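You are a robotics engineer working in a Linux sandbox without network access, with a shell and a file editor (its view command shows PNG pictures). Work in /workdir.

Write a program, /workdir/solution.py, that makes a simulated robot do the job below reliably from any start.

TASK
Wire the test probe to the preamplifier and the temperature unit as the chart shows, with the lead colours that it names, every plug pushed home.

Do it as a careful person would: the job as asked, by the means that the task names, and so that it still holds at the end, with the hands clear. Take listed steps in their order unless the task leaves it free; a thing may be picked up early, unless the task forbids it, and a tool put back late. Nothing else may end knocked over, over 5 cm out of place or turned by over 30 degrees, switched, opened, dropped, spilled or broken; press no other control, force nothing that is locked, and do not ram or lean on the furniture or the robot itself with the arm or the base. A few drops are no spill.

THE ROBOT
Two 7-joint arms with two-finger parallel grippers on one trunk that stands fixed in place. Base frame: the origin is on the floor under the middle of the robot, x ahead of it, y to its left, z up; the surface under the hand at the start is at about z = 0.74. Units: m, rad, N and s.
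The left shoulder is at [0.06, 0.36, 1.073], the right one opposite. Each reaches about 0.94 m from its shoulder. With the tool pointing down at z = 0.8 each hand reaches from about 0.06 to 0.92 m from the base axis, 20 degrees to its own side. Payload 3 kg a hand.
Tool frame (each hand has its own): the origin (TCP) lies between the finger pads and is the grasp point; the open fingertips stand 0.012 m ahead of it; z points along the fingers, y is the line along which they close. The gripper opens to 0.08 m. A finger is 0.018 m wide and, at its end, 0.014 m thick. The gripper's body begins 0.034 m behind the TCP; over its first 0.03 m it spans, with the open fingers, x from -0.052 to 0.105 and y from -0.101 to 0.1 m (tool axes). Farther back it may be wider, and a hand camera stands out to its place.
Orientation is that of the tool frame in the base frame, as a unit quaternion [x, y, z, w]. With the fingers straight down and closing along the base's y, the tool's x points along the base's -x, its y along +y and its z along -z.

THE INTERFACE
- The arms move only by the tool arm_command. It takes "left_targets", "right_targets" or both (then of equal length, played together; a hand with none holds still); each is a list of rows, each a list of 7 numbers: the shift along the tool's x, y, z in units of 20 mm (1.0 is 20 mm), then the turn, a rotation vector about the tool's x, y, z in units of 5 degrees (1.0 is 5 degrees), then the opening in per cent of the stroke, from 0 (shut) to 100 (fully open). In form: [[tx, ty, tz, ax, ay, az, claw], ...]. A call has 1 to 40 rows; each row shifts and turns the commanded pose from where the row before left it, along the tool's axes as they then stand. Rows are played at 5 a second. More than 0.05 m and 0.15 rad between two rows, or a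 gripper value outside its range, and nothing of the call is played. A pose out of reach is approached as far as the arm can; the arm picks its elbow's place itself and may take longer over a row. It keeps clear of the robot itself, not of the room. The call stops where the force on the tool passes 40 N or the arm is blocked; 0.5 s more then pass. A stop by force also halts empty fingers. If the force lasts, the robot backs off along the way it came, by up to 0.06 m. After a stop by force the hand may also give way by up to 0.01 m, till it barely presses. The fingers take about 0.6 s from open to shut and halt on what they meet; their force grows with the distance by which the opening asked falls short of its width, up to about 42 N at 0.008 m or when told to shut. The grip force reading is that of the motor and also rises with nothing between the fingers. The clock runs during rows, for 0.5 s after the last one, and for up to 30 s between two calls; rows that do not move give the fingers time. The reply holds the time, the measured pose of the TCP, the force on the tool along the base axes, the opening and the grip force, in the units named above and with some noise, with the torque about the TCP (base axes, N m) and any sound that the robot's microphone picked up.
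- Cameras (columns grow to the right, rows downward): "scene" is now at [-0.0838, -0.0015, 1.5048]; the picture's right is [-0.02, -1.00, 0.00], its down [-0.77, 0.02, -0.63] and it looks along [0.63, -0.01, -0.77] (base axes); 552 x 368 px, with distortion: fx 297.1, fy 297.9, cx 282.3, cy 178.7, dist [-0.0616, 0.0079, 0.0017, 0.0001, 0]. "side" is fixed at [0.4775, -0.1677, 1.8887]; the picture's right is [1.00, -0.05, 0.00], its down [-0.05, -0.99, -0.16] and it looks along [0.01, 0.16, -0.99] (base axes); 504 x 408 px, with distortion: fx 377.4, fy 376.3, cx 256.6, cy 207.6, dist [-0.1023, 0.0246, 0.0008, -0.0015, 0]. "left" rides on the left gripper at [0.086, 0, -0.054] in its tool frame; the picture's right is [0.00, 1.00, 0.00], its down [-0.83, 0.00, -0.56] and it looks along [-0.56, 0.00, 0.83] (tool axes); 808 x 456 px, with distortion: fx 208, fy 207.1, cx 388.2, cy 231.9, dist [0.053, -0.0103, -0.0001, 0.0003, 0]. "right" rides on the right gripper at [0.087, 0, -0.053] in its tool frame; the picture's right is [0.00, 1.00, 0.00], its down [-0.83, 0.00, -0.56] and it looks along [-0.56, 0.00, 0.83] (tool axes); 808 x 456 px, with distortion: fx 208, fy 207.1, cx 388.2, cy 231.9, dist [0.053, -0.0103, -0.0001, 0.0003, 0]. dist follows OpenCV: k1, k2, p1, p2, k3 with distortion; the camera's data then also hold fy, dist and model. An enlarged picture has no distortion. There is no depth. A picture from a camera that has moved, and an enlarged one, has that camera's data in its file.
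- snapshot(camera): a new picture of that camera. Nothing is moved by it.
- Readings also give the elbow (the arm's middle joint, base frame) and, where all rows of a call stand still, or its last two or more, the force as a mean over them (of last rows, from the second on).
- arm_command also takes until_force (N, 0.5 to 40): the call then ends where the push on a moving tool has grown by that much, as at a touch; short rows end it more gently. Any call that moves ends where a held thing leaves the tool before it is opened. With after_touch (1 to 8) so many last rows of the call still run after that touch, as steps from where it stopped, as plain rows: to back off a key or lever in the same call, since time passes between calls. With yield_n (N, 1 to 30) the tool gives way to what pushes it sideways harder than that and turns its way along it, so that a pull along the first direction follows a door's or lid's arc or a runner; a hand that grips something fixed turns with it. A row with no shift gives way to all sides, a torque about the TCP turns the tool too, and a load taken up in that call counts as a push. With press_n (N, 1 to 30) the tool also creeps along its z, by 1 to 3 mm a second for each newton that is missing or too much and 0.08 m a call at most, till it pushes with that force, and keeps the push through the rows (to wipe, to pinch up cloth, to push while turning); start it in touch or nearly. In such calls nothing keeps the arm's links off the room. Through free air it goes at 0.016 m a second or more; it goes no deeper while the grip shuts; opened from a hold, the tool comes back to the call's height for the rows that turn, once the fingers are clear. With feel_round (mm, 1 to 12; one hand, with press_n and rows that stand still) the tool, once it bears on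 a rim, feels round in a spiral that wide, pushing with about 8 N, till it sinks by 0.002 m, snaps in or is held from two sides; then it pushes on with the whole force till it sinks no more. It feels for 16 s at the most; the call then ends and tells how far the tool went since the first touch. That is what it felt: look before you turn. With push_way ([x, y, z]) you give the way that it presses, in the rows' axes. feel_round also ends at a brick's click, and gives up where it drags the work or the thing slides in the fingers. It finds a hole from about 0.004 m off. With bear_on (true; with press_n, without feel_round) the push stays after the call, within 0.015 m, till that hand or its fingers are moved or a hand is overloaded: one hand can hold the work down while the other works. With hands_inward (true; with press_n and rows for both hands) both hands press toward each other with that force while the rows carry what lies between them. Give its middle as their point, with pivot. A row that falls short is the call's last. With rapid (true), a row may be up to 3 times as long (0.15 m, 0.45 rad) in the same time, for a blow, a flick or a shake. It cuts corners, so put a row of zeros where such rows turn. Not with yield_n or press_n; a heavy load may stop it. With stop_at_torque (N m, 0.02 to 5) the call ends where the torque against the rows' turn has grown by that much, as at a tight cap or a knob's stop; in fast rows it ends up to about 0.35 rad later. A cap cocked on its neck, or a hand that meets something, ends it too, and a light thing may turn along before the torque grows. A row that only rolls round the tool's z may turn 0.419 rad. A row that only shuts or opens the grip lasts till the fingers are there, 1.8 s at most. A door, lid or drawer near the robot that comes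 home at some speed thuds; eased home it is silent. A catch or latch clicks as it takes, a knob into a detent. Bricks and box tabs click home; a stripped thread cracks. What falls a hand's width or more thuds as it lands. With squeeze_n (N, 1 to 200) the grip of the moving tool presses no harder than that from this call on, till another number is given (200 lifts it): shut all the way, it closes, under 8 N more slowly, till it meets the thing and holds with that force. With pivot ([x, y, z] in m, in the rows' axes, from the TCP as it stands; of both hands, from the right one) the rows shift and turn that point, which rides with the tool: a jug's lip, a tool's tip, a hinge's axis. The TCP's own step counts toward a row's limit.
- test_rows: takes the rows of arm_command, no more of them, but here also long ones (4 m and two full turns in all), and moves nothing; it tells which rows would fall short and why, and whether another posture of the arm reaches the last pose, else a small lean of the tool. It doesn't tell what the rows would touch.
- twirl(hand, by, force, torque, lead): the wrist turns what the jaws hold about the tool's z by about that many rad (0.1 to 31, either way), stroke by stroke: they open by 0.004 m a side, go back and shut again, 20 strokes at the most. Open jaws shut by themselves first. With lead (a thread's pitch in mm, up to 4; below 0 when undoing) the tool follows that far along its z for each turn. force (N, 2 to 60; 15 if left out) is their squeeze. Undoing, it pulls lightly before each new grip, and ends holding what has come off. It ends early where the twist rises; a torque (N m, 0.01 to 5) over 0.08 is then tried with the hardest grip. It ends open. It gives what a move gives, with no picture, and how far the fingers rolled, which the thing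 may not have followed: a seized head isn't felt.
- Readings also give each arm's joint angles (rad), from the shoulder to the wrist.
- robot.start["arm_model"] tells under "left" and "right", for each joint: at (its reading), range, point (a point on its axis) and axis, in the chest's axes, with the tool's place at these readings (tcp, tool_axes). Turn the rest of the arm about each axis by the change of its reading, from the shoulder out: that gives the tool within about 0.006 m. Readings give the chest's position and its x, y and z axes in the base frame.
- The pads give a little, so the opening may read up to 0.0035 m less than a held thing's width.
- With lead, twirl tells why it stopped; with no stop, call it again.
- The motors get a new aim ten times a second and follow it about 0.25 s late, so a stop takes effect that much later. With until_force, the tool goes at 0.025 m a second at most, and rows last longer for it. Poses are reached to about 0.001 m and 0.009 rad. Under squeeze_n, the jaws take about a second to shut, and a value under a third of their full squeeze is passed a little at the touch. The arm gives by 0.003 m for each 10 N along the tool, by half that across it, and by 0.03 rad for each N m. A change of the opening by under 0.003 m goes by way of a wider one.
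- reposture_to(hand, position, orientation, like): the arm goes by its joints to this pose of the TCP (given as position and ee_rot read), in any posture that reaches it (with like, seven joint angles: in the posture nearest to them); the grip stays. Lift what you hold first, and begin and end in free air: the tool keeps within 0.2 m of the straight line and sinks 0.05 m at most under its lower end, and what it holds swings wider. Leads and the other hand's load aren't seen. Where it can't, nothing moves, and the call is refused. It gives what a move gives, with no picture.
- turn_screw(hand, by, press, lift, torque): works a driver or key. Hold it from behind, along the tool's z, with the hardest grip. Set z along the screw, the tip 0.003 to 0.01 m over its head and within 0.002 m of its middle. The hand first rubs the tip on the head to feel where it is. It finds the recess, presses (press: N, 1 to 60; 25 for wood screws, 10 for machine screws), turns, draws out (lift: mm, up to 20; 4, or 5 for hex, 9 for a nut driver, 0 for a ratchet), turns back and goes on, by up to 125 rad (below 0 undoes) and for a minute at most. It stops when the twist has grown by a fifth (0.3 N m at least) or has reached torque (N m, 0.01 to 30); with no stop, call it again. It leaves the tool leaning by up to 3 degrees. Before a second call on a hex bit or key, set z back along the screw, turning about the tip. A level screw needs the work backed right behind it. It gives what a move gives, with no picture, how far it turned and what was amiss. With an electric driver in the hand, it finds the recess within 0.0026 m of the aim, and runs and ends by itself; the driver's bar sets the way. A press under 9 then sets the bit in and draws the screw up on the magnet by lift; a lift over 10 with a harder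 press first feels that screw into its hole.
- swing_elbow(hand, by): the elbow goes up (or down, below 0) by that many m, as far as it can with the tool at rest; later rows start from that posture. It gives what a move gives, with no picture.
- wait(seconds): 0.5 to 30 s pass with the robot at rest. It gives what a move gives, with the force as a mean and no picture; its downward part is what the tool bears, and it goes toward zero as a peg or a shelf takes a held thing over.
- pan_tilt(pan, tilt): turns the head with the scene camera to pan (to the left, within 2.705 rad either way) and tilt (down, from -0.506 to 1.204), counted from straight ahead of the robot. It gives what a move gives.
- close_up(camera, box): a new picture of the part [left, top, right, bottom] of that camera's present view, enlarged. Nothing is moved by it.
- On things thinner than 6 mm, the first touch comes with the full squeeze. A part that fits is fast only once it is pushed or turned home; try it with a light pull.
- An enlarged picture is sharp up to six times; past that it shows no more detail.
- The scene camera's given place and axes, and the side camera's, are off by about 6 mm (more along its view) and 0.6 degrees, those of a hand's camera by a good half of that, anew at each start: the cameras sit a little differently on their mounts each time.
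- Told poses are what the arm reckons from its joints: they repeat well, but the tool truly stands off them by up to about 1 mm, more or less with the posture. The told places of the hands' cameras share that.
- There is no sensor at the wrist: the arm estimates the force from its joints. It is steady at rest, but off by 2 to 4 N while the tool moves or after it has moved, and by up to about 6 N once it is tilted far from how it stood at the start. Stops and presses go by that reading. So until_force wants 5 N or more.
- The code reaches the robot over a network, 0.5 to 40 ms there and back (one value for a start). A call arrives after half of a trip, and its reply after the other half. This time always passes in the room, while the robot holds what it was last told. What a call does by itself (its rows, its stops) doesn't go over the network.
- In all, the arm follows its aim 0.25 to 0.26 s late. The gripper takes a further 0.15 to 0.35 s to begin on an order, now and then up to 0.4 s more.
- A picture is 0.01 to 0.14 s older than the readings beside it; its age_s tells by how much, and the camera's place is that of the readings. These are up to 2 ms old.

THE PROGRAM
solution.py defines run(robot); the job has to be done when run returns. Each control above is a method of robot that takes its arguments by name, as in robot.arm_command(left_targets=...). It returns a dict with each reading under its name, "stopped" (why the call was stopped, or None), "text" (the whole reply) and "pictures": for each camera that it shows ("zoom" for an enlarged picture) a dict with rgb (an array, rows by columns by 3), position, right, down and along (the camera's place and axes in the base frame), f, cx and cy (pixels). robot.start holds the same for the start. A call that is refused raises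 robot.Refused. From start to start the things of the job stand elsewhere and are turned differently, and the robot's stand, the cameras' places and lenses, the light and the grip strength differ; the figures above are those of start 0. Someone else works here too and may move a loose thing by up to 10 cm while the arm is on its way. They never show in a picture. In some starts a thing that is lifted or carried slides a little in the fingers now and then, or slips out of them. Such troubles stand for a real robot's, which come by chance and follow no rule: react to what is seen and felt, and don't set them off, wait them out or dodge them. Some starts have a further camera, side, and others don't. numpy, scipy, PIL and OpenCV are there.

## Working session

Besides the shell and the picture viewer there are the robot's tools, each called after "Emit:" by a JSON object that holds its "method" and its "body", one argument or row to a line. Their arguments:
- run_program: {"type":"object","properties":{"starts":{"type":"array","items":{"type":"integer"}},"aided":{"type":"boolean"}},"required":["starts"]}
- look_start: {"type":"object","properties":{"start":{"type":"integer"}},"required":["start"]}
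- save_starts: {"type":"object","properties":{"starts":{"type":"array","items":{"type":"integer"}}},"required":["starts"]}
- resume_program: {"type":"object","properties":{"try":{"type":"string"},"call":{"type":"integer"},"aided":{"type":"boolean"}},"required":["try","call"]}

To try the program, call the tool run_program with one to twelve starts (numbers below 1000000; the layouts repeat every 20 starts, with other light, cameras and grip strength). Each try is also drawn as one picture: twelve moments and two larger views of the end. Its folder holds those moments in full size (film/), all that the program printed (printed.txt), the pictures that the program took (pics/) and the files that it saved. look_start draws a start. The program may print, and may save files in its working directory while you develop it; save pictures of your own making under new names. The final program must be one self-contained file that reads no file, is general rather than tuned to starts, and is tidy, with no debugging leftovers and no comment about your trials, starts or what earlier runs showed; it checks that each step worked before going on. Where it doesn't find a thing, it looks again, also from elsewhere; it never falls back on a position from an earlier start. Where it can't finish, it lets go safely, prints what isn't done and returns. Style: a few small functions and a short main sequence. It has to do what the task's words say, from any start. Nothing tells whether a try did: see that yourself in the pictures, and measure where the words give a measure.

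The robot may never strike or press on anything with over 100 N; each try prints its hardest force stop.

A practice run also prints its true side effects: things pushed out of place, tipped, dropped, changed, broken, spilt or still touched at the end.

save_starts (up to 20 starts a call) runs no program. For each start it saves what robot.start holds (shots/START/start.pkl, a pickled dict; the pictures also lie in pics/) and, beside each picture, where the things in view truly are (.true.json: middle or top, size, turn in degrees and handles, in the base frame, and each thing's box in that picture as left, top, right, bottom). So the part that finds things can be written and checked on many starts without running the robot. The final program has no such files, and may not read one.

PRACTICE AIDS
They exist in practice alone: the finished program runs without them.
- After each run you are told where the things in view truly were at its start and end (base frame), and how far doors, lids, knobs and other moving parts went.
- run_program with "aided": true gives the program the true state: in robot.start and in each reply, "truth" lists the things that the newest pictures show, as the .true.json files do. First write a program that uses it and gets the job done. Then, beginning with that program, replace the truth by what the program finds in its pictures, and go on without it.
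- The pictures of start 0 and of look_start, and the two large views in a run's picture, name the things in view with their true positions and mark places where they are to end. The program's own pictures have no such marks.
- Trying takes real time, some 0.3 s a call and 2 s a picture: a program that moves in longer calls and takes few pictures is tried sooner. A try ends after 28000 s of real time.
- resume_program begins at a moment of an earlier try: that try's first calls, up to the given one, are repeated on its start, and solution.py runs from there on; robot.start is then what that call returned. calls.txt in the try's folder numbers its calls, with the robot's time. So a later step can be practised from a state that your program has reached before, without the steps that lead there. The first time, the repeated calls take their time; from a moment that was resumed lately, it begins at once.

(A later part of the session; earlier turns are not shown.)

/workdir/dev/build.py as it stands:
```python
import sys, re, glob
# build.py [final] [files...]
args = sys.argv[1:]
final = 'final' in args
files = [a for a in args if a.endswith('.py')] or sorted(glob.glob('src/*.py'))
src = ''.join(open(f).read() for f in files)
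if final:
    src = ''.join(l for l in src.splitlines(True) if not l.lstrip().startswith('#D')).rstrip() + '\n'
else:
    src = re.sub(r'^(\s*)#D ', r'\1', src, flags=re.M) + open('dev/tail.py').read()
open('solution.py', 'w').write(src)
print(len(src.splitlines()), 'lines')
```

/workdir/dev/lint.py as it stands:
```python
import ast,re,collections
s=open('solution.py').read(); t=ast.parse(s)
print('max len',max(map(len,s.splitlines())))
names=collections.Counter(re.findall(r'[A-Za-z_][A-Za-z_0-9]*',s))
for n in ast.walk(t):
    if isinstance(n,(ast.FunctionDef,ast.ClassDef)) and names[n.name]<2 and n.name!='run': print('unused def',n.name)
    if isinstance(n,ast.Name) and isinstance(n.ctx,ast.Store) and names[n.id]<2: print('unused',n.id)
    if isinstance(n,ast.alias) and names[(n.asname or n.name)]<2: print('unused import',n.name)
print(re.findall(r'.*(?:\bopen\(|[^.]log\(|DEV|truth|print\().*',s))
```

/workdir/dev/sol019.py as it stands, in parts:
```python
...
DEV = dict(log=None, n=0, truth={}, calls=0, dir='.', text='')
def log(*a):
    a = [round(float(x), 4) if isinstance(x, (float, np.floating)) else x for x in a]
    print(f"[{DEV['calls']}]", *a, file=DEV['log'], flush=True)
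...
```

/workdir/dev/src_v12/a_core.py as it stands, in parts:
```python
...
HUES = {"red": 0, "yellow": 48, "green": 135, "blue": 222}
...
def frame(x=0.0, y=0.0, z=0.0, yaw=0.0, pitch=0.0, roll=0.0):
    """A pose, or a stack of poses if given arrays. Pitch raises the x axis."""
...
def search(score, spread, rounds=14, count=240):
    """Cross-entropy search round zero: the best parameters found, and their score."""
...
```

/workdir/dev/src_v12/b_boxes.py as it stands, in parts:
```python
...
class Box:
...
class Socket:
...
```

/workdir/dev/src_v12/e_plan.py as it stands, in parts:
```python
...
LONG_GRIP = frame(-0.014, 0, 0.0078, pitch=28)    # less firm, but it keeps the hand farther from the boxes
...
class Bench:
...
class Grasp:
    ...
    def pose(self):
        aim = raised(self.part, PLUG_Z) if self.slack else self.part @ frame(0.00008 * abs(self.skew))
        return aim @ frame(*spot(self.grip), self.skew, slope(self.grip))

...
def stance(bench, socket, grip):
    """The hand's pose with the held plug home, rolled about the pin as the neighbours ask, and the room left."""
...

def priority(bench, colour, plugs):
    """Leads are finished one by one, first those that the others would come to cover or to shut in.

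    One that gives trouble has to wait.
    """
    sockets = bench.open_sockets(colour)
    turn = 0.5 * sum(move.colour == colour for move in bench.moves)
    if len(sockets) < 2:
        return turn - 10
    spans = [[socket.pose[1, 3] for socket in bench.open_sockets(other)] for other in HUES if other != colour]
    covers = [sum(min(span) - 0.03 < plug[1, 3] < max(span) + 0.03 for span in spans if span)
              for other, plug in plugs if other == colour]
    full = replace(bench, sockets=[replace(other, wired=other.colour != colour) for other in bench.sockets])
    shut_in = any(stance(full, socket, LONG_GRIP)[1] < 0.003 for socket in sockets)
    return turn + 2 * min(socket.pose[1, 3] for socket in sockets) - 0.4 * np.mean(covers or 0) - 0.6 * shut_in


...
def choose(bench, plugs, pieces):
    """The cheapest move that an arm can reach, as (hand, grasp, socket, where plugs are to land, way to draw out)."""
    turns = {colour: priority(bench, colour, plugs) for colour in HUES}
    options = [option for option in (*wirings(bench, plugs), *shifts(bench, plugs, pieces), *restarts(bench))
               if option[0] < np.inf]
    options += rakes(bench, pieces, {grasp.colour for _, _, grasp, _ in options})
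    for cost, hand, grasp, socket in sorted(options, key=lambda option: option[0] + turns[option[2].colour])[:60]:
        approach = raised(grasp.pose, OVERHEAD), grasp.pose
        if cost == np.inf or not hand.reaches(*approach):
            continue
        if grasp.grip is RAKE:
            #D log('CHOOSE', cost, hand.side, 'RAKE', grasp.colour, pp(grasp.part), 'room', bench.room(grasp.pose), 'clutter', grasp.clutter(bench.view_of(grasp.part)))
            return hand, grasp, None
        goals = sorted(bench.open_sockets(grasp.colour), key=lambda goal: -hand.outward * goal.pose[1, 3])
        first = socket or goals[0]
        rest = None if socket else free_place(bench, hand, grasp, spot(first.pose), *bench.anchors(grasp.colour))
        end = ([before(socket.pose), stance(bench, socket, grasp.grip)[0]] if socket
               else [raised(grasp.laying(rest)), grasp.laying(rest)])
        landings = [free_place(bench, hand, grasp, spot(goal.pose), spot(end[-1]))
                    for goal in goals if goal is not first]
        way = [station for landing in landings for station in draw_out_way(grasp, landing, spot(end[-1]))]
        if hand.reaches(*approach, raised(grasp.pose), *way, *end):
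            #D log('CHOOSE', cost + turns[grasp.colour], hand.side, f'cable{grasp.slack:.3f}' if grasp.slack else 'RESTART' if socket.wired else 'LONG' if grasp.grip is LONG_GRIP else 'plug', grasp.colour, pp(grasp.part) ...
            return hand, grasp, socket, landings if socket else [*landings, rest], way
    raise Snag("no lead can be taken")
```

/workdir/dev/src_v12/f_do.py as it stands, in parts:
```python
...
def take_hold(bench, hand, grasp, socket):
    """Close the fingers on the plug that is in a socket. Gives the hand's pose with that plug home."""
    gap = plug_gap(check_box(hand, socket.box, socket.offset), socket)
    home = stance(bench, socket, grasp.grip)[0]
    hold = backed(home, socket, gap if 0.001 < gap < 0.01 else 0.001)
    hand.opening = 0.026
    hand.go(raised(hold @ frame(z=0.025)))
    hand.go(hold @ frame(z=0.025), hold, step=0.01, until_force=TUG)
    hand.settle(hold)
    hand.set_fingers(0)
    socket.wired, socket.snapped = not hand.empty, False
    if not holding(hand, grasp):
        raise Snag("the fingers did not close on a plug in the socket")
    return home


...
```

View /workdir/v/m.jpg

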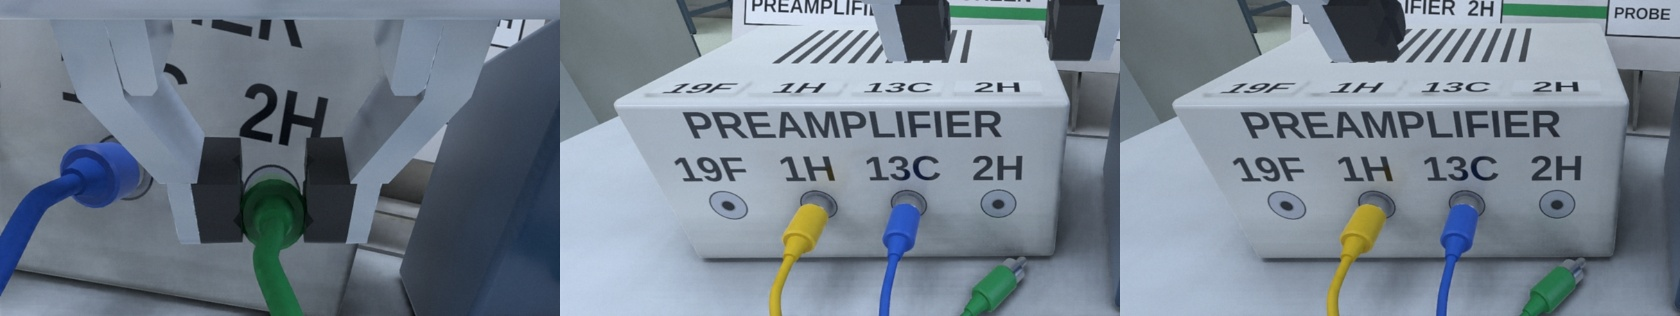

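```bash
cd /workdir && python3 - <<'E'
from dev.sub import sub
sub('src/f_do.py',[
('''    home = stance(bench, socket, grasp.grip)[0]
    hold =''','''    if gap == np.inf:
        socket.wired = socket.snapped = False         # unless the fingers find a plug after all
    home = stance(bench, socket, grasp.grip)[0]
    hold ='''),
])
sub('src/e_plan.py',[
('''def priority(bench, colour, plugs):
''','''def shut_in_by(bench, colour):
    """The colours of the open sockets that the hand could hardly get to once this lead is wired."""
    bench = replace(bench, sockets=[replace(one, wired=one.wired or one.colour == colour) for one in bench.sockets])
    return {one.colour for one in bench.sockets if not one.wired and stance(bench, one, LONG_GRIP)[1] < 0.003}


def priority(bench, colour, plugs, shuts):
'''),
('''    full = replace(bench, sockets=[replace(other, wired=other.colour != colour) for other in bench.sockets])
    shut_in = any(stance(full, socket, LONG_GRIP)[1] < 0.003 for socket in sockets)
    return turn + 2 * min(socket.pose[1, 3] for socket in sockets) - 0.4 * np.mean(covers or 0) - 0.6 * shut_in
''','''    turn += 4 * bool(shuts[colour]) - 0.6 * any(colour in shut for shut in shuts.values())
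    return turn + 2 * min(socket.pose[1, 3] for socket in sockets) - 0.4 * np.mean(covers or 0)
'''),
('''    turns = {colour: priority(bench, colour, plugs) for colour in HUES}
''','''    shuts = {colour: shut_in_by(bench, colour) for colour in HUES}
    turns = {colour: priority(bench, colour, plugs, shuts) for colour in HUES}
    #D if any(shuts.values()): log('SHUTS', shuts)
'''),
])
E
python3 dev/build.py; f=$(grep -l SLIP runs/058_*/log.txt); echo $f; grep -E "SNARE|SLIP|CHOOSE|SNAG" $f | awk -F'[][]' '$2>=325 && $2<=400' | cut -c1-110
python3 - <<'E'
import re,glob,sys,numpy as np,time
sys.path.insert(0,'.'); import solution as S
S.DEV['log']=sys.stdout
seen={}
for f in sorted(glob.glob('runs/05[78]*/log.txt')):
    n=int(re.search(r'start(\d+)',f)[1])%20
    if n in seen: continue
    P=[tuple(map(float,m)) for m in re.findall(r'align \d+ \d+ \d+ rms \S+ \((\S+) (\S+) \S+ y(\S+)',open(f).read())][-6:]
    bs=[]
    for p in P[::-1]:
        if all(abs(p[1]-q[1])>0.1 for q in bs): bs.append(p)
    bs.sort(key=lambda p:-p[1])
    boxes=[S.Box(S.frame(x,y,S.SOCKET_Z,w),c) for (x,y,w),c in zip(bs,(4,4,2))]
    cols=[None,'yellow','blue','green','green','blue','yellow','red','red',None]
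    b=S.Bench([],boxes,[S.Socket(bx,y,c) for (bx,y),c in zip([(bx,y) for bx in boxes for y in bx.offsets],cols) if c])
    t=time.time(); sh={c:S.shut_in_by(b,c) for c in S.HUES}
    full=S.replace(b,sockets=[S.replace(s,wired=True) for s in b.sockets])
    seen[n]=1; print(n,len(bs),{k:v for k,v in sh.items() if v},[round(S.stance(full,s,S.LONG_GRIP)[1]*1000,1) for s in full.sockets],round(time.time()-t,1))
E
```

```text
1425 lines
runs/058_start127/log.txt
[329] SNARE 1 [0, 0, 0, 0]
[329] SNARE -1 [0, 0, 0, 0]
[343] CHOOSE -4.813 left cable0.125 green (0.4203 0.0660 0.7422 y49.1 p-0.0 r0.0) skew 0.0 clutter 0.0432 None
[360] SNARE 1 [0, 0, 0, 0]
[360] SNARE -1 [0, 0, 4, 0]
[360] SLIP FREE -1 (0.3896 0.2189 0.8710 y0.3 p-0.0 r-0.1)
[365] SNARE 1 [0, 0, 0, 0]
[365] SNARE -1 [0, 0, 0, 0]
[379] CHOOSE -4.6758 left plug green (0.4198 0.1607 0.7480 y-103.6 p-0.0 r0.0) skew -30 clutter 0.0617 (0.5806
[386] SNARE 1 [0, 0, 0, 0]
[386] SNARE -1 [0, 0, 0, 0]
[386] SNAG another lead is in the way of the fingers
[400] CHOOSE -5.119 left cable0.065 green (0.4131 0.2171 0.7429 y-23.3 p-0.0 r0.0) skew 0.0 clutter 0.0 None
0 3 {} [8.0, 8.0, np.float64(5.4), 8.0, 8.0, 8.0, 8.0, np.float64(5.6)] 3.4
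2 3 {} [8.0, 8.0, 8.0, 8.0, 8.0, 8.0, 8.0, 8.0] 3.4
4 3 {} [8.0, 8.0, 8.0, np.float64(4.2), 8.0, 8.0, 8.0, 8.0] 3.4
5 3 {} [8.0, 8.0, 8.0, 8.0, 8.0, 8.0, 8.0, np.float64(4.9)] 3.2
6 3 {'yellow': {'green'}} [8.0, 8.0, 8.0, np.float64(1.0), 8.0, 8.0, 8.0, np.float64(4.9)] 3.5
8 3 {} [8.0, 8.0, 8.0, 8.0, 8.0, 8.0, 8.0, np.float64(5.5)] 3.7
9 3 {} [8.0, 8.0, 8.0, 8.0, 8.0, 8.0, 8.0, 8.0] 3.4
12 3 {} [8.0, 8.0, 8.0, 8.0, 8.0, 8.0, np.float64(7.7), 8.0] 3.4
14 3 {'yellow': {'green'}} [8.0, 8.0, np.float64(1.7), 8.0, 8.0, 8.0, 8.0, np.float64(4.9)] 3.3
16 3 {} [8.0, 8.0, 8.0, np.float64(4.9), 8.0, 8.0, 8.0, 8.0] 3.5
17 3 {'yellow': {'green'}} [8.0, 8.0, 8.0, np.float64(0.2), 8.0, 8.0, 8.0, 8.0] 3.4
18 3 {} [8.0, 8.0, 8.0, 8.0, 8.0, 8.0, 8.0, np.float64(4.9)] 3.4
11 3 {'yellow': {'green'}, 'blue': {'green'}} [8.0, 8.0, np.float64(-1.3), 8.0, 8.0, 8.0, 8.0, np.float64(5.8)] 3.5
1 3 {} [8.0, 8.0, 8.0, 8.0, 8.0, 8.0, 8.0, 8.0] 3.3
3 3 {} [8.0, 8.0, 8.0, 8.0, 8.0, 8.0, 8.0, 8.0] 3.4
7 3 {} [8.0, 8.0, 8.0, 8.0, 8.0, 8.0, 8.0, np.float64(6.4)] 3.4
13 3 {} [8.0, 8.0, 8.0, 8.0, 8.0, 8.0, 8.0, 8.0] 3.6
15 3 {} [8.0, 8.0, 8.0, 8.0, 8.0, 8.0, 8.0, np.float64(4.9)] 3.4
19 3 {'yellow': {'green'}} [8.0, 8.0, 8.0, np.float64(1.6), 8.0, 8.0, 8.0, np.float64(4.9)] 3.4
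10 3 {} [8.0, 8.0, 8.0, np.float64(6.8), 8.0, 8.0, 8.0, np.float64(4.9)] 3.4
```

Emit:
{"method": "run_program", "body": {
  "starts": [151,171,191,126,146,134,154,137,157,179,122,124]
}}

```text
start 151: the program ran to its end; ended at 1054 s after 580 calls; force stops 0; side effects: none; picture: runs/059_start151/film.png
truly, at the start (base frame, m): blue lead middle [0.478, 0.135, 0.744]; blue plug middle [0.549, 0.246, 0.748], turned -69.0 degrees; blue plug middle [0.638, 0.136, 0.748], turned -65.0 degrees; red lead middle [0.471, 0.123, 0.743]; red plug middle [0.599, 0.189, 0.748], turned -89.0 degrees; red plug middle [0.601, 0.057, 0.748], turned -89.0 degrees; yellow lead middle [0.508, -0.047, 0.743]; yellow plug middle [0.649, -0.01, 0.748], turned -102.0 degrees; yellow plug middle [0.62, -0.139, 0.748], turned -102.0 degrees; green lead middle [0.438, -0.239, 0.742]; green plug middle [0.572, -0.184, 0.748], turned -94.0 degrees; green plug middle [0.562, -0.314, 0.748], turned -94.0 degrees; temperature unit middle [0.822, -0.191, 0.793], turned -90.0 degrees; preamplifier middle [0.8, 0.296, 0.793], turned -80.0 degrees; test probe middle [0.779, 0.031, 0.88], turned -90.0 degrees
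truly, at the end (base frame, m): blue lead middle [0.583, 0.153, 0.759]; blue plug middle [0.715, 0.257, 0.785], turned -80.0 degrees; blue plug middle [0.695, 0.057, 0.784], turned -90.0 degrees; red lead middle [0.607, -0.13, 0.771]; red plug middle [0.694, -0.044, 0.784], turned -87.0 degrees; red plug middle [0.731, -0.156, 0.786], turned 90.0 degrees; yellow lead middle [0.592, 0.151, 0.765]; yellow plug middle [0.707, 0.306, 0.786], turned -80.0 degrees; yellow plug middle [0.695, 0.007, 0.785], turned -90.0 degrees; green lead middle [0.584, 0.159, 0.757]; green plug middle [0.723, 0.208, 0.785], turned -81.0 degrees; green plug middle [0.695, 0.107, 0.784], turned -90.0 degrees
wired 10 moves 1 snags

start 171: the program ran to its end; ended at 959 s after 534 calls; force stops 0; side effects: none; picture: runs/059_start171/film.png
truly, at the start (base frame, m): blue lead middle [0.478, 0.135, 0.744]; blue plug middle [0.549, 0.246, 0.748], turned -69.0 degrees; blue plug middle [0.638, 0.136, 0.748], turned -65.0 degrees; red lead middle [0.471, 0.123, 0.743]; red plug middle [0.599, 0.189, 0.748], turned -89.0 degrees; red plug middle [0.601, 0.057, 0.748], turned -89.0 degrees; yellow lead middle [0.508, -0.047, 0.743]; yellow plug middle [0.649, -0.01, 0.748], turned -102.0 degrees; yellow plug middle [0.62, -0.139, 0.748], turned -102.0 degrees; green lead middle [0.438, -0.239, 0.742]; green plug middle [0.572, -0.184, 0.748], turned -94.0 degrees; green plug middle [0.562, -0.314, 0.748], turned -94.0 degrees; temperature unit middle [0.822, -0.191, 0.793], turned -90.0 degrees; test probe middle [0.779, 0.031, 0.88], turned -90.0 degrees; preamplifier middle [0.8, 0.296, 0.793], turned -80.0 degrees
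truly, at the end (base frame, m): blue lead middle [0.583, 0.156, 0.757]; blue plug middle [0.715, 0.257, 0.785], turned -80.0 degrees; blue plug middle [0.694, 0.057, 0.785], turned -90.0 degrees; red lead middle [0.604, -0.123, 0.775]; red plug middle [0.694, -0.043, 0.785], turned -90.0 degrees; red plug middle [0.731, -0.156, 0.784], turned 89.0 degrees; yellow lead middle [0.592, 0.154, 0.762]; yellow plug middle [0.707, 0.306, 0.786], turned -80.0 degrees; yellow plug middle [0.694, 0.007, 0.785], turned -90.0 degrees; green lead middle [0.596, 0.146, 0.776]; green plug middle [0.724, 0.207, 0.785], turned 100.0 degrees; green plug middle [0.694, 0.107, 0.785], turned -92.0 degrees
wired 9 moves 0 snags

start 191: the program ran to its end; ended at 980 s after 540 calls; force stops 0; side effects: none; picture: runs/059_start191/film.png
truly, at the start (base frame, m): blue lead middle [0.478, 0.134, 0.744]; blue plug middle [0.549, 0.246, 0.748], turned -69.0 degrees; blue plug middle [0.638, 0.136, 0.748], turned -65.0 degrees; red lead middle [0.471, 0.122, 0.743]; red plug middle [0.599, 0.189, 0.748], turned -89.0 degrees; red plug middle [0.601, 0.057, 0.748], turned -89.0 degrees; yellow lead middle [0.508, -0.047, 0.743]; yellow plug middle [0.649, -0.01, 0.748], turned -102.0 degrees; yellow plug middle [0.62, -0.139, 0.748], turned -102.0 degrees; green lead middle [0.437, -0.239, 0.742]; green plug middle [0.572, -0.184, 0.748], turned -94.0 degrees; green plug middle [0.562, -0.314, 0.748], turned -94.0 degrees; temperature unit middle [0.822, -0.192, 0.793], turned -90.0 degrees; test probe middle [0.779, 0.031, 0.88], turned -90.0 degrees; preamplifier middle [0.8, 0.296, 0.793], turned -80.0 degrees
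truly, at the end (base frame, m): blue lead middle [0.583, 0.155, 0.757]; blue plug middle [0.715, 0.256, 0.785], turned -80.0 degrees; blue plug middle [0.694, 0.057, 0.785], turned -91.0 degrees; red lead middle [0.603, -0.124, 0.773]; red plug middle [0.693, -0.044, 0.785], turned -89.0 degrees; red plug middle [0.732, -0.157, 0.785], turned 90.0 degrees; yellow lead middle [0.592, 0.153, 0.762]; yellow plug middle [0.707, 0.306, 0.784], turned -81.0 degrees; yellow plug middle [0.694, 0.007, 0.785], turned -91.0 degrees; green lead middle [0.597, 0.146, 0.776]; green plug middle [0.724, 0.207, 0.785], turned 100.0 degrees; green plug middle [0.695, 0.107, 0.785], turned -91.0 degrees
wired 9 moves 0 snags

start 126: the program ran to its end; ended at 1310 s after 761 calls; force stops 0; side effects: none; picture: runs/059_start126/film.png
truly, at the start (base frame, m): blue lead middle [0.379, 0.308, 0.743]; blue plug middle [0.49, 0.402, 0.748], turned -77.0 degrees; blue plug middle [0.52, 0.274, 0.748], turned -77.0 degrees; red lead middle [0.382, 0.103, 0.743]; red plug middle [0.501, 0.187, 0.748], turned -82.0 degrees; red plug middle [0.52, 0.056, 0.748], turned -82.0 degrees; yellow lead middle [0.324, 0.011, 0.744]; yellow plug middle [0.439, 0.099, 0.748], turned -78.0 degrees; yellow plug middle [0.464, -0.029, 0.748], turned -79.0 degrees; green lead middle [0.306, -0.263, 0.743]; green plug middle [0.42, -0.174, 0.748], turned -79.0 degrees; green plug middle [0.446, -0.303, 0.748], turned -79.0 degrees; temperature unit middle [0.698, -0.225, 0.793], turned -109.0 degrees; preamplifier middle [0.639, 0.277, 0.793], turned -89.0 degrees; test probe middle [0.651, 0.013, 0.88], turned -94.0 degrees; wiring chart middle [0.844, 0.294, 0.903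], turned -91.0 degrees
truly, at the end (base frame, m): blue lead middle [0.438, 0.136, 0.759]; blue plug middle [0.568, 0.043, 0.785], turned 86.0 degrees; blue plug middle [0.55, 0.25, 0.785], turned -89.0 degrees; red lead middle [0.471, -0.119, 0.758]; red plug middle [0.561, -0.056, 0.785], turned -94.0 degrees; red plug middle [0.624, -0.162, 0.785], turned -109.0 degrees; yellow lead middle [0.452, 0.155, 0.769]; yellow plug middle [0.549, 0.301, 0.786], turned -89.0 degrees; yellow plug middle [0.564, -0.006, 0.785], turned -94.0 degrees; green lead middle [0.449, 0.158, 0.764]; green plug middle [0.571, 0.094, 0.785], turned -94.0 degrees; green plug middle [0.55, 0.2, 0.785], turned -88.0 degrees; preamplifier middle [0.64, 0.277, 0.793], turned -89.0 degrees
wired 16 moves 3 snags

start 146: the program ran to its end; ended at 1093 s after 622 calls; force stops 0; side effects: none; picture: runs/059_start146/film.png
truly, at the start (base frame, m): blue lead middle [0.379, 0.308, 0.743]; blue plug middle [0.49, 0.402, 0.748], turned -77.0 degrees; blue plug middle [0.52, 0.274, 0.748], turned -77.0 degrees; red lead middle [0.382, 0.103, 0.743]; red plug middle [0.501, 0.187, 0.748], turned -82.0 degrees; red plug middle [0.52, 0.056, 0.748], turned -82.0 degrees; yellow lead middle [0.324, 0.01, 0.744]; yellow plug middle [0.439, 0.099, 0.748], turned -78.0 degrees; yellow plug middle [0.464, -0.029, 0.748], turned -79.0 degrees; green lead middle [0.306, -0.263, 0.743]; green plug middle [0.42, -0.174, 0.748], turned -79.0 degrees; green plug middle [0.446, -0.303, 0.748], turned -79.0 degrees; preamplifier middle [0.64, 0.276, 0.793], turned -89.0 degrees; temperature unit middle [0.697, -0.225, 0.793], turned -109.0 degrees; test probe middle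 [0.651, 0.013, 0.88], turned -94.0 degrees; wiring chart middle [0.844, 0.294, 0.903], turned -91.0 degrees
truly, at the end (base frame, m): blue lead middle [0.436, 0.143, 0.763]; blue plug middle [0.568, 0.043, 0.785], turned 91.0 degrees; blue plug middle [0.55, 0.25, 0.785], turned -89.0 degrees; red lead middle [0.471, -0.119, 0.758]; red plug middle [0.561, -0.057, 0.785], turned -94.0 degrees; red plug middle [0.624, -0.162, 0.785], turned -108.0 degrees; yellow lead middle [0.45, 0.147, 0.77]; yellow plug middle [0.549, 0.3, 0.786], turned -89.0 degrees; yellow plug middle [0.564, -0.007, 0.785], turned -94.0 degrees; green lead middle [0.449, 0.158, 0.762]; green plug middle [0.571, 0.093, 0.785], turned -94.0 degrees; green plug middle [0.55, 0.2, 0.785], turned -89.0 degrees; preamplifier middle [0.64, 0.276, 0.793], turned -89.0 degrees
wired 11 moves 0 snags

start 134: the program ran to its end; ended at 950 s after 541 calls; force stops 0; side effects: none; picture: runs/059_start134/film.png
truly, at the start (base frame, m): blue lead middle [0.372, 0.184, 0.743]; blue plug middle [0.5, 0.254, 0.748], turned -88.0 degrees; blue plug middle [0.504, 0.122, 0.748], turned -88.0 degrees; red lead middle [0.394, 0.029, 0.743]; red plug middle [0.54, 0.022, 0.748], turned -119.0 degrees; red plug middle [0.475, -0.093, 0.748], turned -119.0 degrees; yellow lead middle [0.421, -0.184, 0.743]; yellow plug middle [0.554, -0.124, 0.748], turned -93.0 degrees; yellow plug middle [0.547, -0.256, 0.748], turned -93.0 degrees; green lead middle [0.454, -0.389, 0.743]; green plug middle [0.597, -0.362, 0.748], turned -106.0 degrees; green plug middle [0.561, -0.489, 0.748], turned -106.0 degrees; preamplifier middle [0.696, 0.12, 0.793], turned -87.0 degrees;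 test probe middle [0.677, -0.139, 0.88], turned -90.0 degrees; temperature unit middle [0.722, -0.349, 0.793], turned -91.0 degrees
truly, at the end (base frame, m): blue lead middle [0.478, -0.005, 0.76]; blue plug middle [0.607, 0.09, 0.785], turned -87.0 degrees; blue plug middle [0.592, -0.115, 0.785], turned -90.0 degrees; red lead middle [0.486, -0.268, 0.759]; red plug middle [0.593, -0.215, 0.785], turned -90.0 degrees; red plug middle [0.632, -0.312, 0.784], turned -90.0 degrees; yellow lead middle [0.491, -0.013, 0.765]; yellow plug middle [0.604, 0.14, 0.785], turned -86.0 degrees; yellow plug middle [0.592, -0.165, 0.785], turned -90.0 degrees; green lead middle [0.475, -0.011, 0.757]; green plug middle [0.61, 0.04, 0.785], turned -87.0 degrees; green plug middle [0.591, -0.065, 0.785], turned -89.0 degrees; temperature unit middle [0.722, -0.349, 0.793], turned -91.0 degrees
wired 9 moves 0 snags

start 154: the program ran to its end; ended at 932 s after 539 calls; force stops 0; side effects: none; picture: runs/059_start154/film.png
truly, at the start (base frame, m): blue lead middle [0.372, 0.184, 0.743]; blue plug middle [0.5, 0.254, 0.748], turned -88.0 degrees; blue plug middle [0.504, 0.122, 0.748], turned -88.0 degrees; red lead middle [0.394, 0.029, 0.743]; red plug middle [0.54, 0.022, 0.748], turned -119.0 degrees; red plug middle [0.475, -0.093, 0.748], turned -119.0 degrees; yellow lead middle [0.421, -0.184, 0.743]; yellow plug middle [0.554, -0.124, 0.748], turned -93.0 degrees; yellow plug middle [0.547, -0.256, 0.748], turned -93.0 degrees; green lead middle [0.454, -0.389, 0.743]; green plug middle [0.597, -0.362, 0.748], turned -106.0 degrees; green plug middle [0.561, -0.489, 0.748], turned -106.0 degrees; temperature unit middle [0.722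, -0.349, 0.793], turned -91.0 degrees; test probe middle [0.677, -0.139, 0.88], turned -90.0 degrees
truly, at the end (base frame, m): blue lead middle [0.478, -0.008, 0.759]; blue plug middle [0.607, 0.09, 0.785], turned -87.0 degrees; blue plug middle [0.592, -0.115, 0.785], turned -90.0 degrees; red lead middle [0.488, -0.282, 0.759]; red plug middle [0.592, -0.215, 0.785], turned -90.0 degrees; red plug middle [0.632, -0.312, 0.785], turned -90.0 degrees; yellow lead middle [0.491, -0.009, 0.764]; yellow plug middle [0.604, 0.14, 0.784], turned -87.0 degrees; yellow plug middle [0.592, -0.165, 0.785], turned -89.0 degrees; green lead middle [0.475, -0.011, 0.757]; green plug middle [0.61, 0.04, 0.785], turned -87.0 degrees; green plug middle [0.591, -0.065, 0.785], turned -90.0 degrees; temperature unit middle [0.722, -0.349, 0.793], turned -91.0 degrees
wired 9 moves 0 snags

start 137: the program ran to its end; ended at 834 s after 499 calls; force stops 0; side effects: none; picture: runs/059_start137/film.png
truly, at the start (base frame, m): blue lead middle [0.372, 0.27, 0.743]; blue plug middle [0.502, 0.335, 0.748], turned -90.0 degrees; blue plug middle [0.502, 0.204, 0.748], turned -90.0 degrees; red lead middle [0.403, -0.012, 0.743]; red plug middle [0.486, 0.111, 0.748], turned -53.0 degrees; red plug middle [0.542, 0.004, 0.748], turned -59.0 degrees; yellow lead middle [0.397, -0.071, 0.746]; yellow plug middle [0.538, -0.064, 0.748], turned -112.0 degrees; yellow plug middle [0.497, -0.178, 0.748], turned -117.0 degrees; green lead middle [0.385, -0.21, 0.743]; green plug middle [0.503, -0.13, 0.748], turned -87.0 degrees; green plug middle [0.524, -0.262, 0.748], turned -85.0 degrees; preamplifier middle [0.691, 0.215, 0.793], turned -90.0 degrees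; temperature unit middle [0.698, -0.257, 0.793], turned -92.0 degrees; test probe middle [0.706, -0.03, 0.88], turned -92.0 degrees; wiring chart middle [0.894, 0.237, 0.903], turned -91.0 degrees
truly, at the end (base frame, m): blue lead middle [0.488, 0.094, 0.759]; blue plug middle [0.601, 0.19, 0.785], turned -90.0 degrees; blue plug middle [0.622, -0.002, 0.785], turned -92.0 degrees; red lead middle [0.487, -0.157, 0.76]; red plug middle [0.618, -0.102, 0.785], turned -92.0 degrees; red plug middle [0.609, -0.218, 0.785], turned -92.0 degrees; yellow lead middle [0.5, 0.091, 0.764]; yellow plug middle [0.601, 0.24, 0.785], turned -90.0 degrees; yellow plug middle [0.62, -0.052, 0.785], turned -92.0 degrees; green lead middle [0.487, 0.087, 0.758]; green plug middle [0.601, 0.14, 0.785], turned -90.0 degrees; green plug middle [0.624, 0.048, 0.785], turned -92.0 degrees; temperature unit middle [0.698, -0.257, 0.793], turned -92.0 degrees
wired 8 moves 0 snags

start 157: the program ran to its end; ended at 993 s after 575 calls; force stops 0; side effects: none; picture: runs/059_start157/film.png
truly, at the start (base frame, m): blue lead middle [0.372, 0.27, 0.743]; blue plug middle [0.502, 0.335, 0.748], turned -90.0 degrees; blue plug middle [0.502, 0.204, 0.748], turned -90.0 degrees; red lead middle [0.403, -0.012, 0.743]; red plug middle [0.486, 0.111, 0.748], turned -53.0 degrees; red plug middle [0.542, 0.004, 0.748], turned -59.0 degrees; yellow lead middle [0.397, -0.071, 0.746]; yellow plug middle [0.538, -0.064, 0.748], turned -112.0 degrees; yellow plug middle [0.497, -0.178, 0.748], turned -117.0 degrees; green lead middle [0.385, -0.21, 0.743]; green plug middle [0.503, -0.13, 0.748], turned -87.0 degrees; green plug middle [0.524, -0.262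, 0.748], turned -85.0 degrees; preamplifier middle [0.691, 0.215, 0.793], turned -90.0 degrees; wiring chart middle [0.894, 0.237, 0.903], turned -91.0 degrees; test probe middle [0.706, -0.03, 0.88], turned -92.0 degrees; temperature unit middle [0.698, -0.257, 0.793], turned -92.0 degrees
truly, at the end (base frame, m): blue lead middle [0.489, 0.094, 0.759]; blue plug middle [0.601, 0.19, 0.785], turned -90.0 degrees; blue plug middle [0.622, -0.002, 0.784], turned -92.0 degrees; red lead middle [0.489, -0.153, 0.778]; red plug middle [0.61, -0.218, 0.785], turned -93.0 degrees; red plug middle [0.618, -0.102, 0.785], turned 87.0 degrees; yellow lead middle [0.501, 0.095, 0.764]; yellow plug middle [0.62, -0.052, 0.784], turned 87.0 degrees; yellow plug middle [0.601, 0.24, 0.785], turned 90.0 degrees; green lead middle [0.486, 0.09, 0.757]; green plug middle [0.601, 0.14, 0.785], turned -90.0 degrees; green plug middle [0.622, 0.048, 0.784], turned -91.0 degrees; temperature unit middle [0.698, -0.257, 0.793], turned -92.0 degrees
wired 10 moves 1 snags

start 179: the program ran to its end; ended at 1058 s after 617 calls; force stops 2, the hardest at 40 N; side effects: none; picture: runs/059_start179/film.png
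truly, at the start (base frame, m): blue lead middle [0.398, 0.217, 0.743]; blue plug middle [0.542, 0.204, 0.748], turned -122.0 degrees; blue plug middle [0.473, 0.093, 0.748], turned -122.0 degrees; red lead middle [0.464, -0.009, 0.744]; red plug middle [0.575, 0.073, 0.748], turned -83.0 degrees; red plug middle [0.609, -0.052, 0.748], turned -82.0 degrees; yellow lead middle [0.493, -0.143, 0.745]; yellow plug middle [0.633, -0.147, 0.748], turned -122.0 degrees; yellow plug middle [0.578, -0.269, 0.748], turned -120.0 degrees; green lead middle [0.478, -0.44, 0.743]; green plug middle [0.575, -0.332, 0.748], turned -69.0 degrees; green plug middle [0.623, -0.455, 0.748], turned -69.0 degrees; preamplifier middle [0.741, 0.111, 0.793], turned -83.0 degrees; wiring chart middle [0.949, 0.14, 0.903], turned -90.0 degrees; test probe middle [0.758, -0.149, 0.88], turned -94.0 degrees; temperature unit middle [0.797, -0.382, 0.793], turned -113.0 degrees
truly, at the end (base frame, m): blue lead middle [0.541, -0.033, 0.761]; blue plug middle [0.674, -0.118, 0.785], turned 86.0 degrees; blue plug middle [0.654, 0.075, 0.785], turned -83.0 degrees; red lead middle [0.577, -0.276, 0.776]; red plug middle [0.73, -0.322, 0.785], turned 69.0 degrees; red plug middle [0.668, -0.218, 0.785], turned -93.0 degrees; yellow lead middle [0.549, -0.03, 0.767]; yellow plug middle [0.648, 0.125, 0.786], turned -82.0 degrees; yellow plug middle [0.671, -0.168, 0.785], turned -94.0 degrees; green lead middle [0.555, -0.017, 0.762]; green plug middle [0.678, -0.068, 0.785], turned -94.0 degrees; green plug middle [0.66, 0.025, 0.785], turned -82.0 degrees
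wired 11 moves 1 snags

start 122: the program ran to its end; ended at 914 s after 549 calls; force stops 0; side effects: none; picture: runs/059_start122/film.png
truly, at the start (base frame, m): blue lead middle [0.311, 0.259, 0.743]; blue plug middle [0.447, 0.31, 0.748], turned -96.0 degrees; blue plug middle [0.433, 0.179, 0.748], turned -96.0 degrees; red lead middle [0.384, 0.001, 0.744]; red plug middle [0.526, 0.049, 0.748], turned -97.0 degrees; red plug middle [0.497, -0.087, 0.748], turned -100.0 degrees; yellow lead middle [0.378, -0.137, 0.743]; yellow plug middle [0.48, -0.031, 0.748], turned -72.0 degrees; yellow plug middle [0.522, -0.161, 0.748], turned -72.0 degrees; green lead middle [0.319, -0.238, 0.744]; green plug middle [0.463, -0.218, 0.748], turned -109.0 degrees; green plug middle [0.421, -0.343, 0.748], turned -110.0 degrees; temperature unit middle [0.668, -0.257, 0.793], turned -98.0 degrees; preamplifier middle [0.643, 0.243, 0.793], turned -81.0 degrees; test probe middle [0.664, -0.012, 0.88], turned -91.0 degrees
truly, at the end (base frame, m): blue lead middle [0.446, 0.099, 0.757]; blue plug middle [0.558, 0.203, 0.785], turned -81.0 degrees; blue plug middle [0.579, 0.015, 0.785], turned -92.0 degrees; red lead middle [0.453, -0.144, 0.759]; red plug middle [0.577, -0.085, 0.785], turned -91.0 degrees; red plug middle [0.583, -0.21, 0.785], turned -97.0 degrees; yellow lead middle [0.453, 0.101, 0.761]; yellow plug middle [0.55, 0.252, 0.785], turned -80.0 degrees; yellow plug middle [0.578, -0.035, 0.785], turned -92.0 degrees; green lead middle [0.448, 0.086, 0.766]; green plug middle [0.58, 0.065, 0.786], turned 88.0 degrees; green plug middle [0.566, 0.154, 0.785], turned 99.0 degrees; preamplifier middle [0.644, 0.243,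 0.793], turned -81.0 degrees; temperature unit middle [0.668, -0.257, 0.793], turned -98.0 degrees
wired 9 moves 0 snags

start 124: the program ran to its end; ended at 996 s after 572 calls; force stops 0; side effects: none; picture: runs/059_start124/film.png
truly, at the start (base frame, m): blue lead middle [0.38, 0.239, 0.743]; blue plug middle [0.504, 0.314, 0.748], turned -86.0 degrees; blue plug middle [0.514, 0.183, 0.748], turned -86.0 degrees; red lead middle [0.408, -0.072, 0.743]; red plug middle [0.535, -0.001, 0.748], turned -88.0 degrees; red plug middle [0.54, -0.133, 0.748], turned -88.0 degrees; yellow lead middle [0.391, -0.161, 0.744]; yellow plug middle [0.513, -0.081, 0.748], turned -83.0 degrees; yellow plug middle [0.527, -0.212, 0.748], turned -84.0 degrees; green lead middle [0.343, -0.339, 0.743]; green plug middle [0.483, -0.302, 0.748], turned -102.0 degrees; green plug middle [0.456, -0.431, 0.748], turned -102.0 degrees; temperature unit middle [0.646, -0.33, 0.793], turned -95.0 degrees; test probe middle [0.655, -0.085, 0.88], turned -90.0 degrees; preamplifier middle [0.646, 0.173, 0.793], turned -95.0 degrees; wiring chart middle [0.844, 0.148, 0.903], turned -89.0 degrees
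truly, at the end (base frame, m): blue lead middle [0.443, 0.05, 0.756]; blue plug middle [0.554, 0.156, 0.785], turned -95.0 degrees; blue plug middle [0.57, -0.06, 0.785], turned -90.0 degrees; red lead middle [0.438, -0.216, 0.759]; red plug middle [0.57, -0.16, 0.785], turned -90.0 degrees; red plug middle [0.559, -0.287, 0.785], turned -95.0 degrees; yellow lead middle [0.463, 0.052, 0.762]; yellow plug middle [0.57, -0.11, 0.784], turned -90.0 degrees; yellow plug middle [0.559, 0.206, 0.785], turned 85.0 degrees; green lead middle [0.453, 0.023, 0.768]; green plug middle [0.57, -0.01, 0.784], turned 90.0 degrees; green plug middle [0.549, 0.107, 0.785], turned 85.0 degrees; temperature unit middle [0.646, -0.33, 0.793], turned -95.0 degrees
wired 10 moves 1 snags
```

```bash
cd /workdir && ls && ls dev && cp -r src dev/src_v13 && python3 dev/build.py final && python3 dev/lint.py; cp solution.py dev/sol060.py; wc solution.py
```

```text
dev
pics
runs
shots
solution.py
src
start0
v
b70.pkl
b70_1.pkl
ba.py
base.py
build.py
c70.pkl
cal.pkl
cands.pkl
ch.py
ch1.py
ch10.py
ch2.py
ch3.py
ch4.py
ch5.py
ch6.py
ch7.py
ch8.py
ch9.py
charts.pkl
clut.py
elb.py
ends.py
f1.py
h1.py
hk.py
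ins.py
land.py
lay.py
layouts.json
lint.py
m1.py
mkx.sh
mont.py
order.py
p1.py
peaks.py
peek.py
pic.py
pl.sh
pushes.py
rp.py
sh.fn
sights.pkl
sm.sh
sol016.py
sol019.py
sol037.py
sol039.py
sol057.py
sq.sh
src_v1
src_v10_before_words
src_v11
src_v12
src_v2
src_v3
src_v4
src_v5
src_v6
src_v7
src_v8
src_v9
sub.py
surveys.pkl
t1.py
t10.py
t11.py
t12.py
t13.py
t13b.py
t14.py
t15.py
t2.py
t20.py
t21.py
t22.py
t23.py
t24.py
t25.py
t26.py
t27.py
t28.py
t3.py
t30.py
t31.py
t4.py
t5.py
t6.py
t7.py
t8.py
tail.py
tl.py
v70.pkl
v70_1.pkl
vw.py
x0.py
x1.py
x2.py
x3.py
x4.py
x_drop.py
x_elbow.py
x_hook.py
x_land.py
x_nudge.py
x_pivot.py
x_prep.py
x_reseat.py
x_restart.py
x_state.py
x_why.py
zl.py
zs.py
1336 lines
max len 120
['        print("Not done:", snag)']
 1336  7909 63706 solution.py
```

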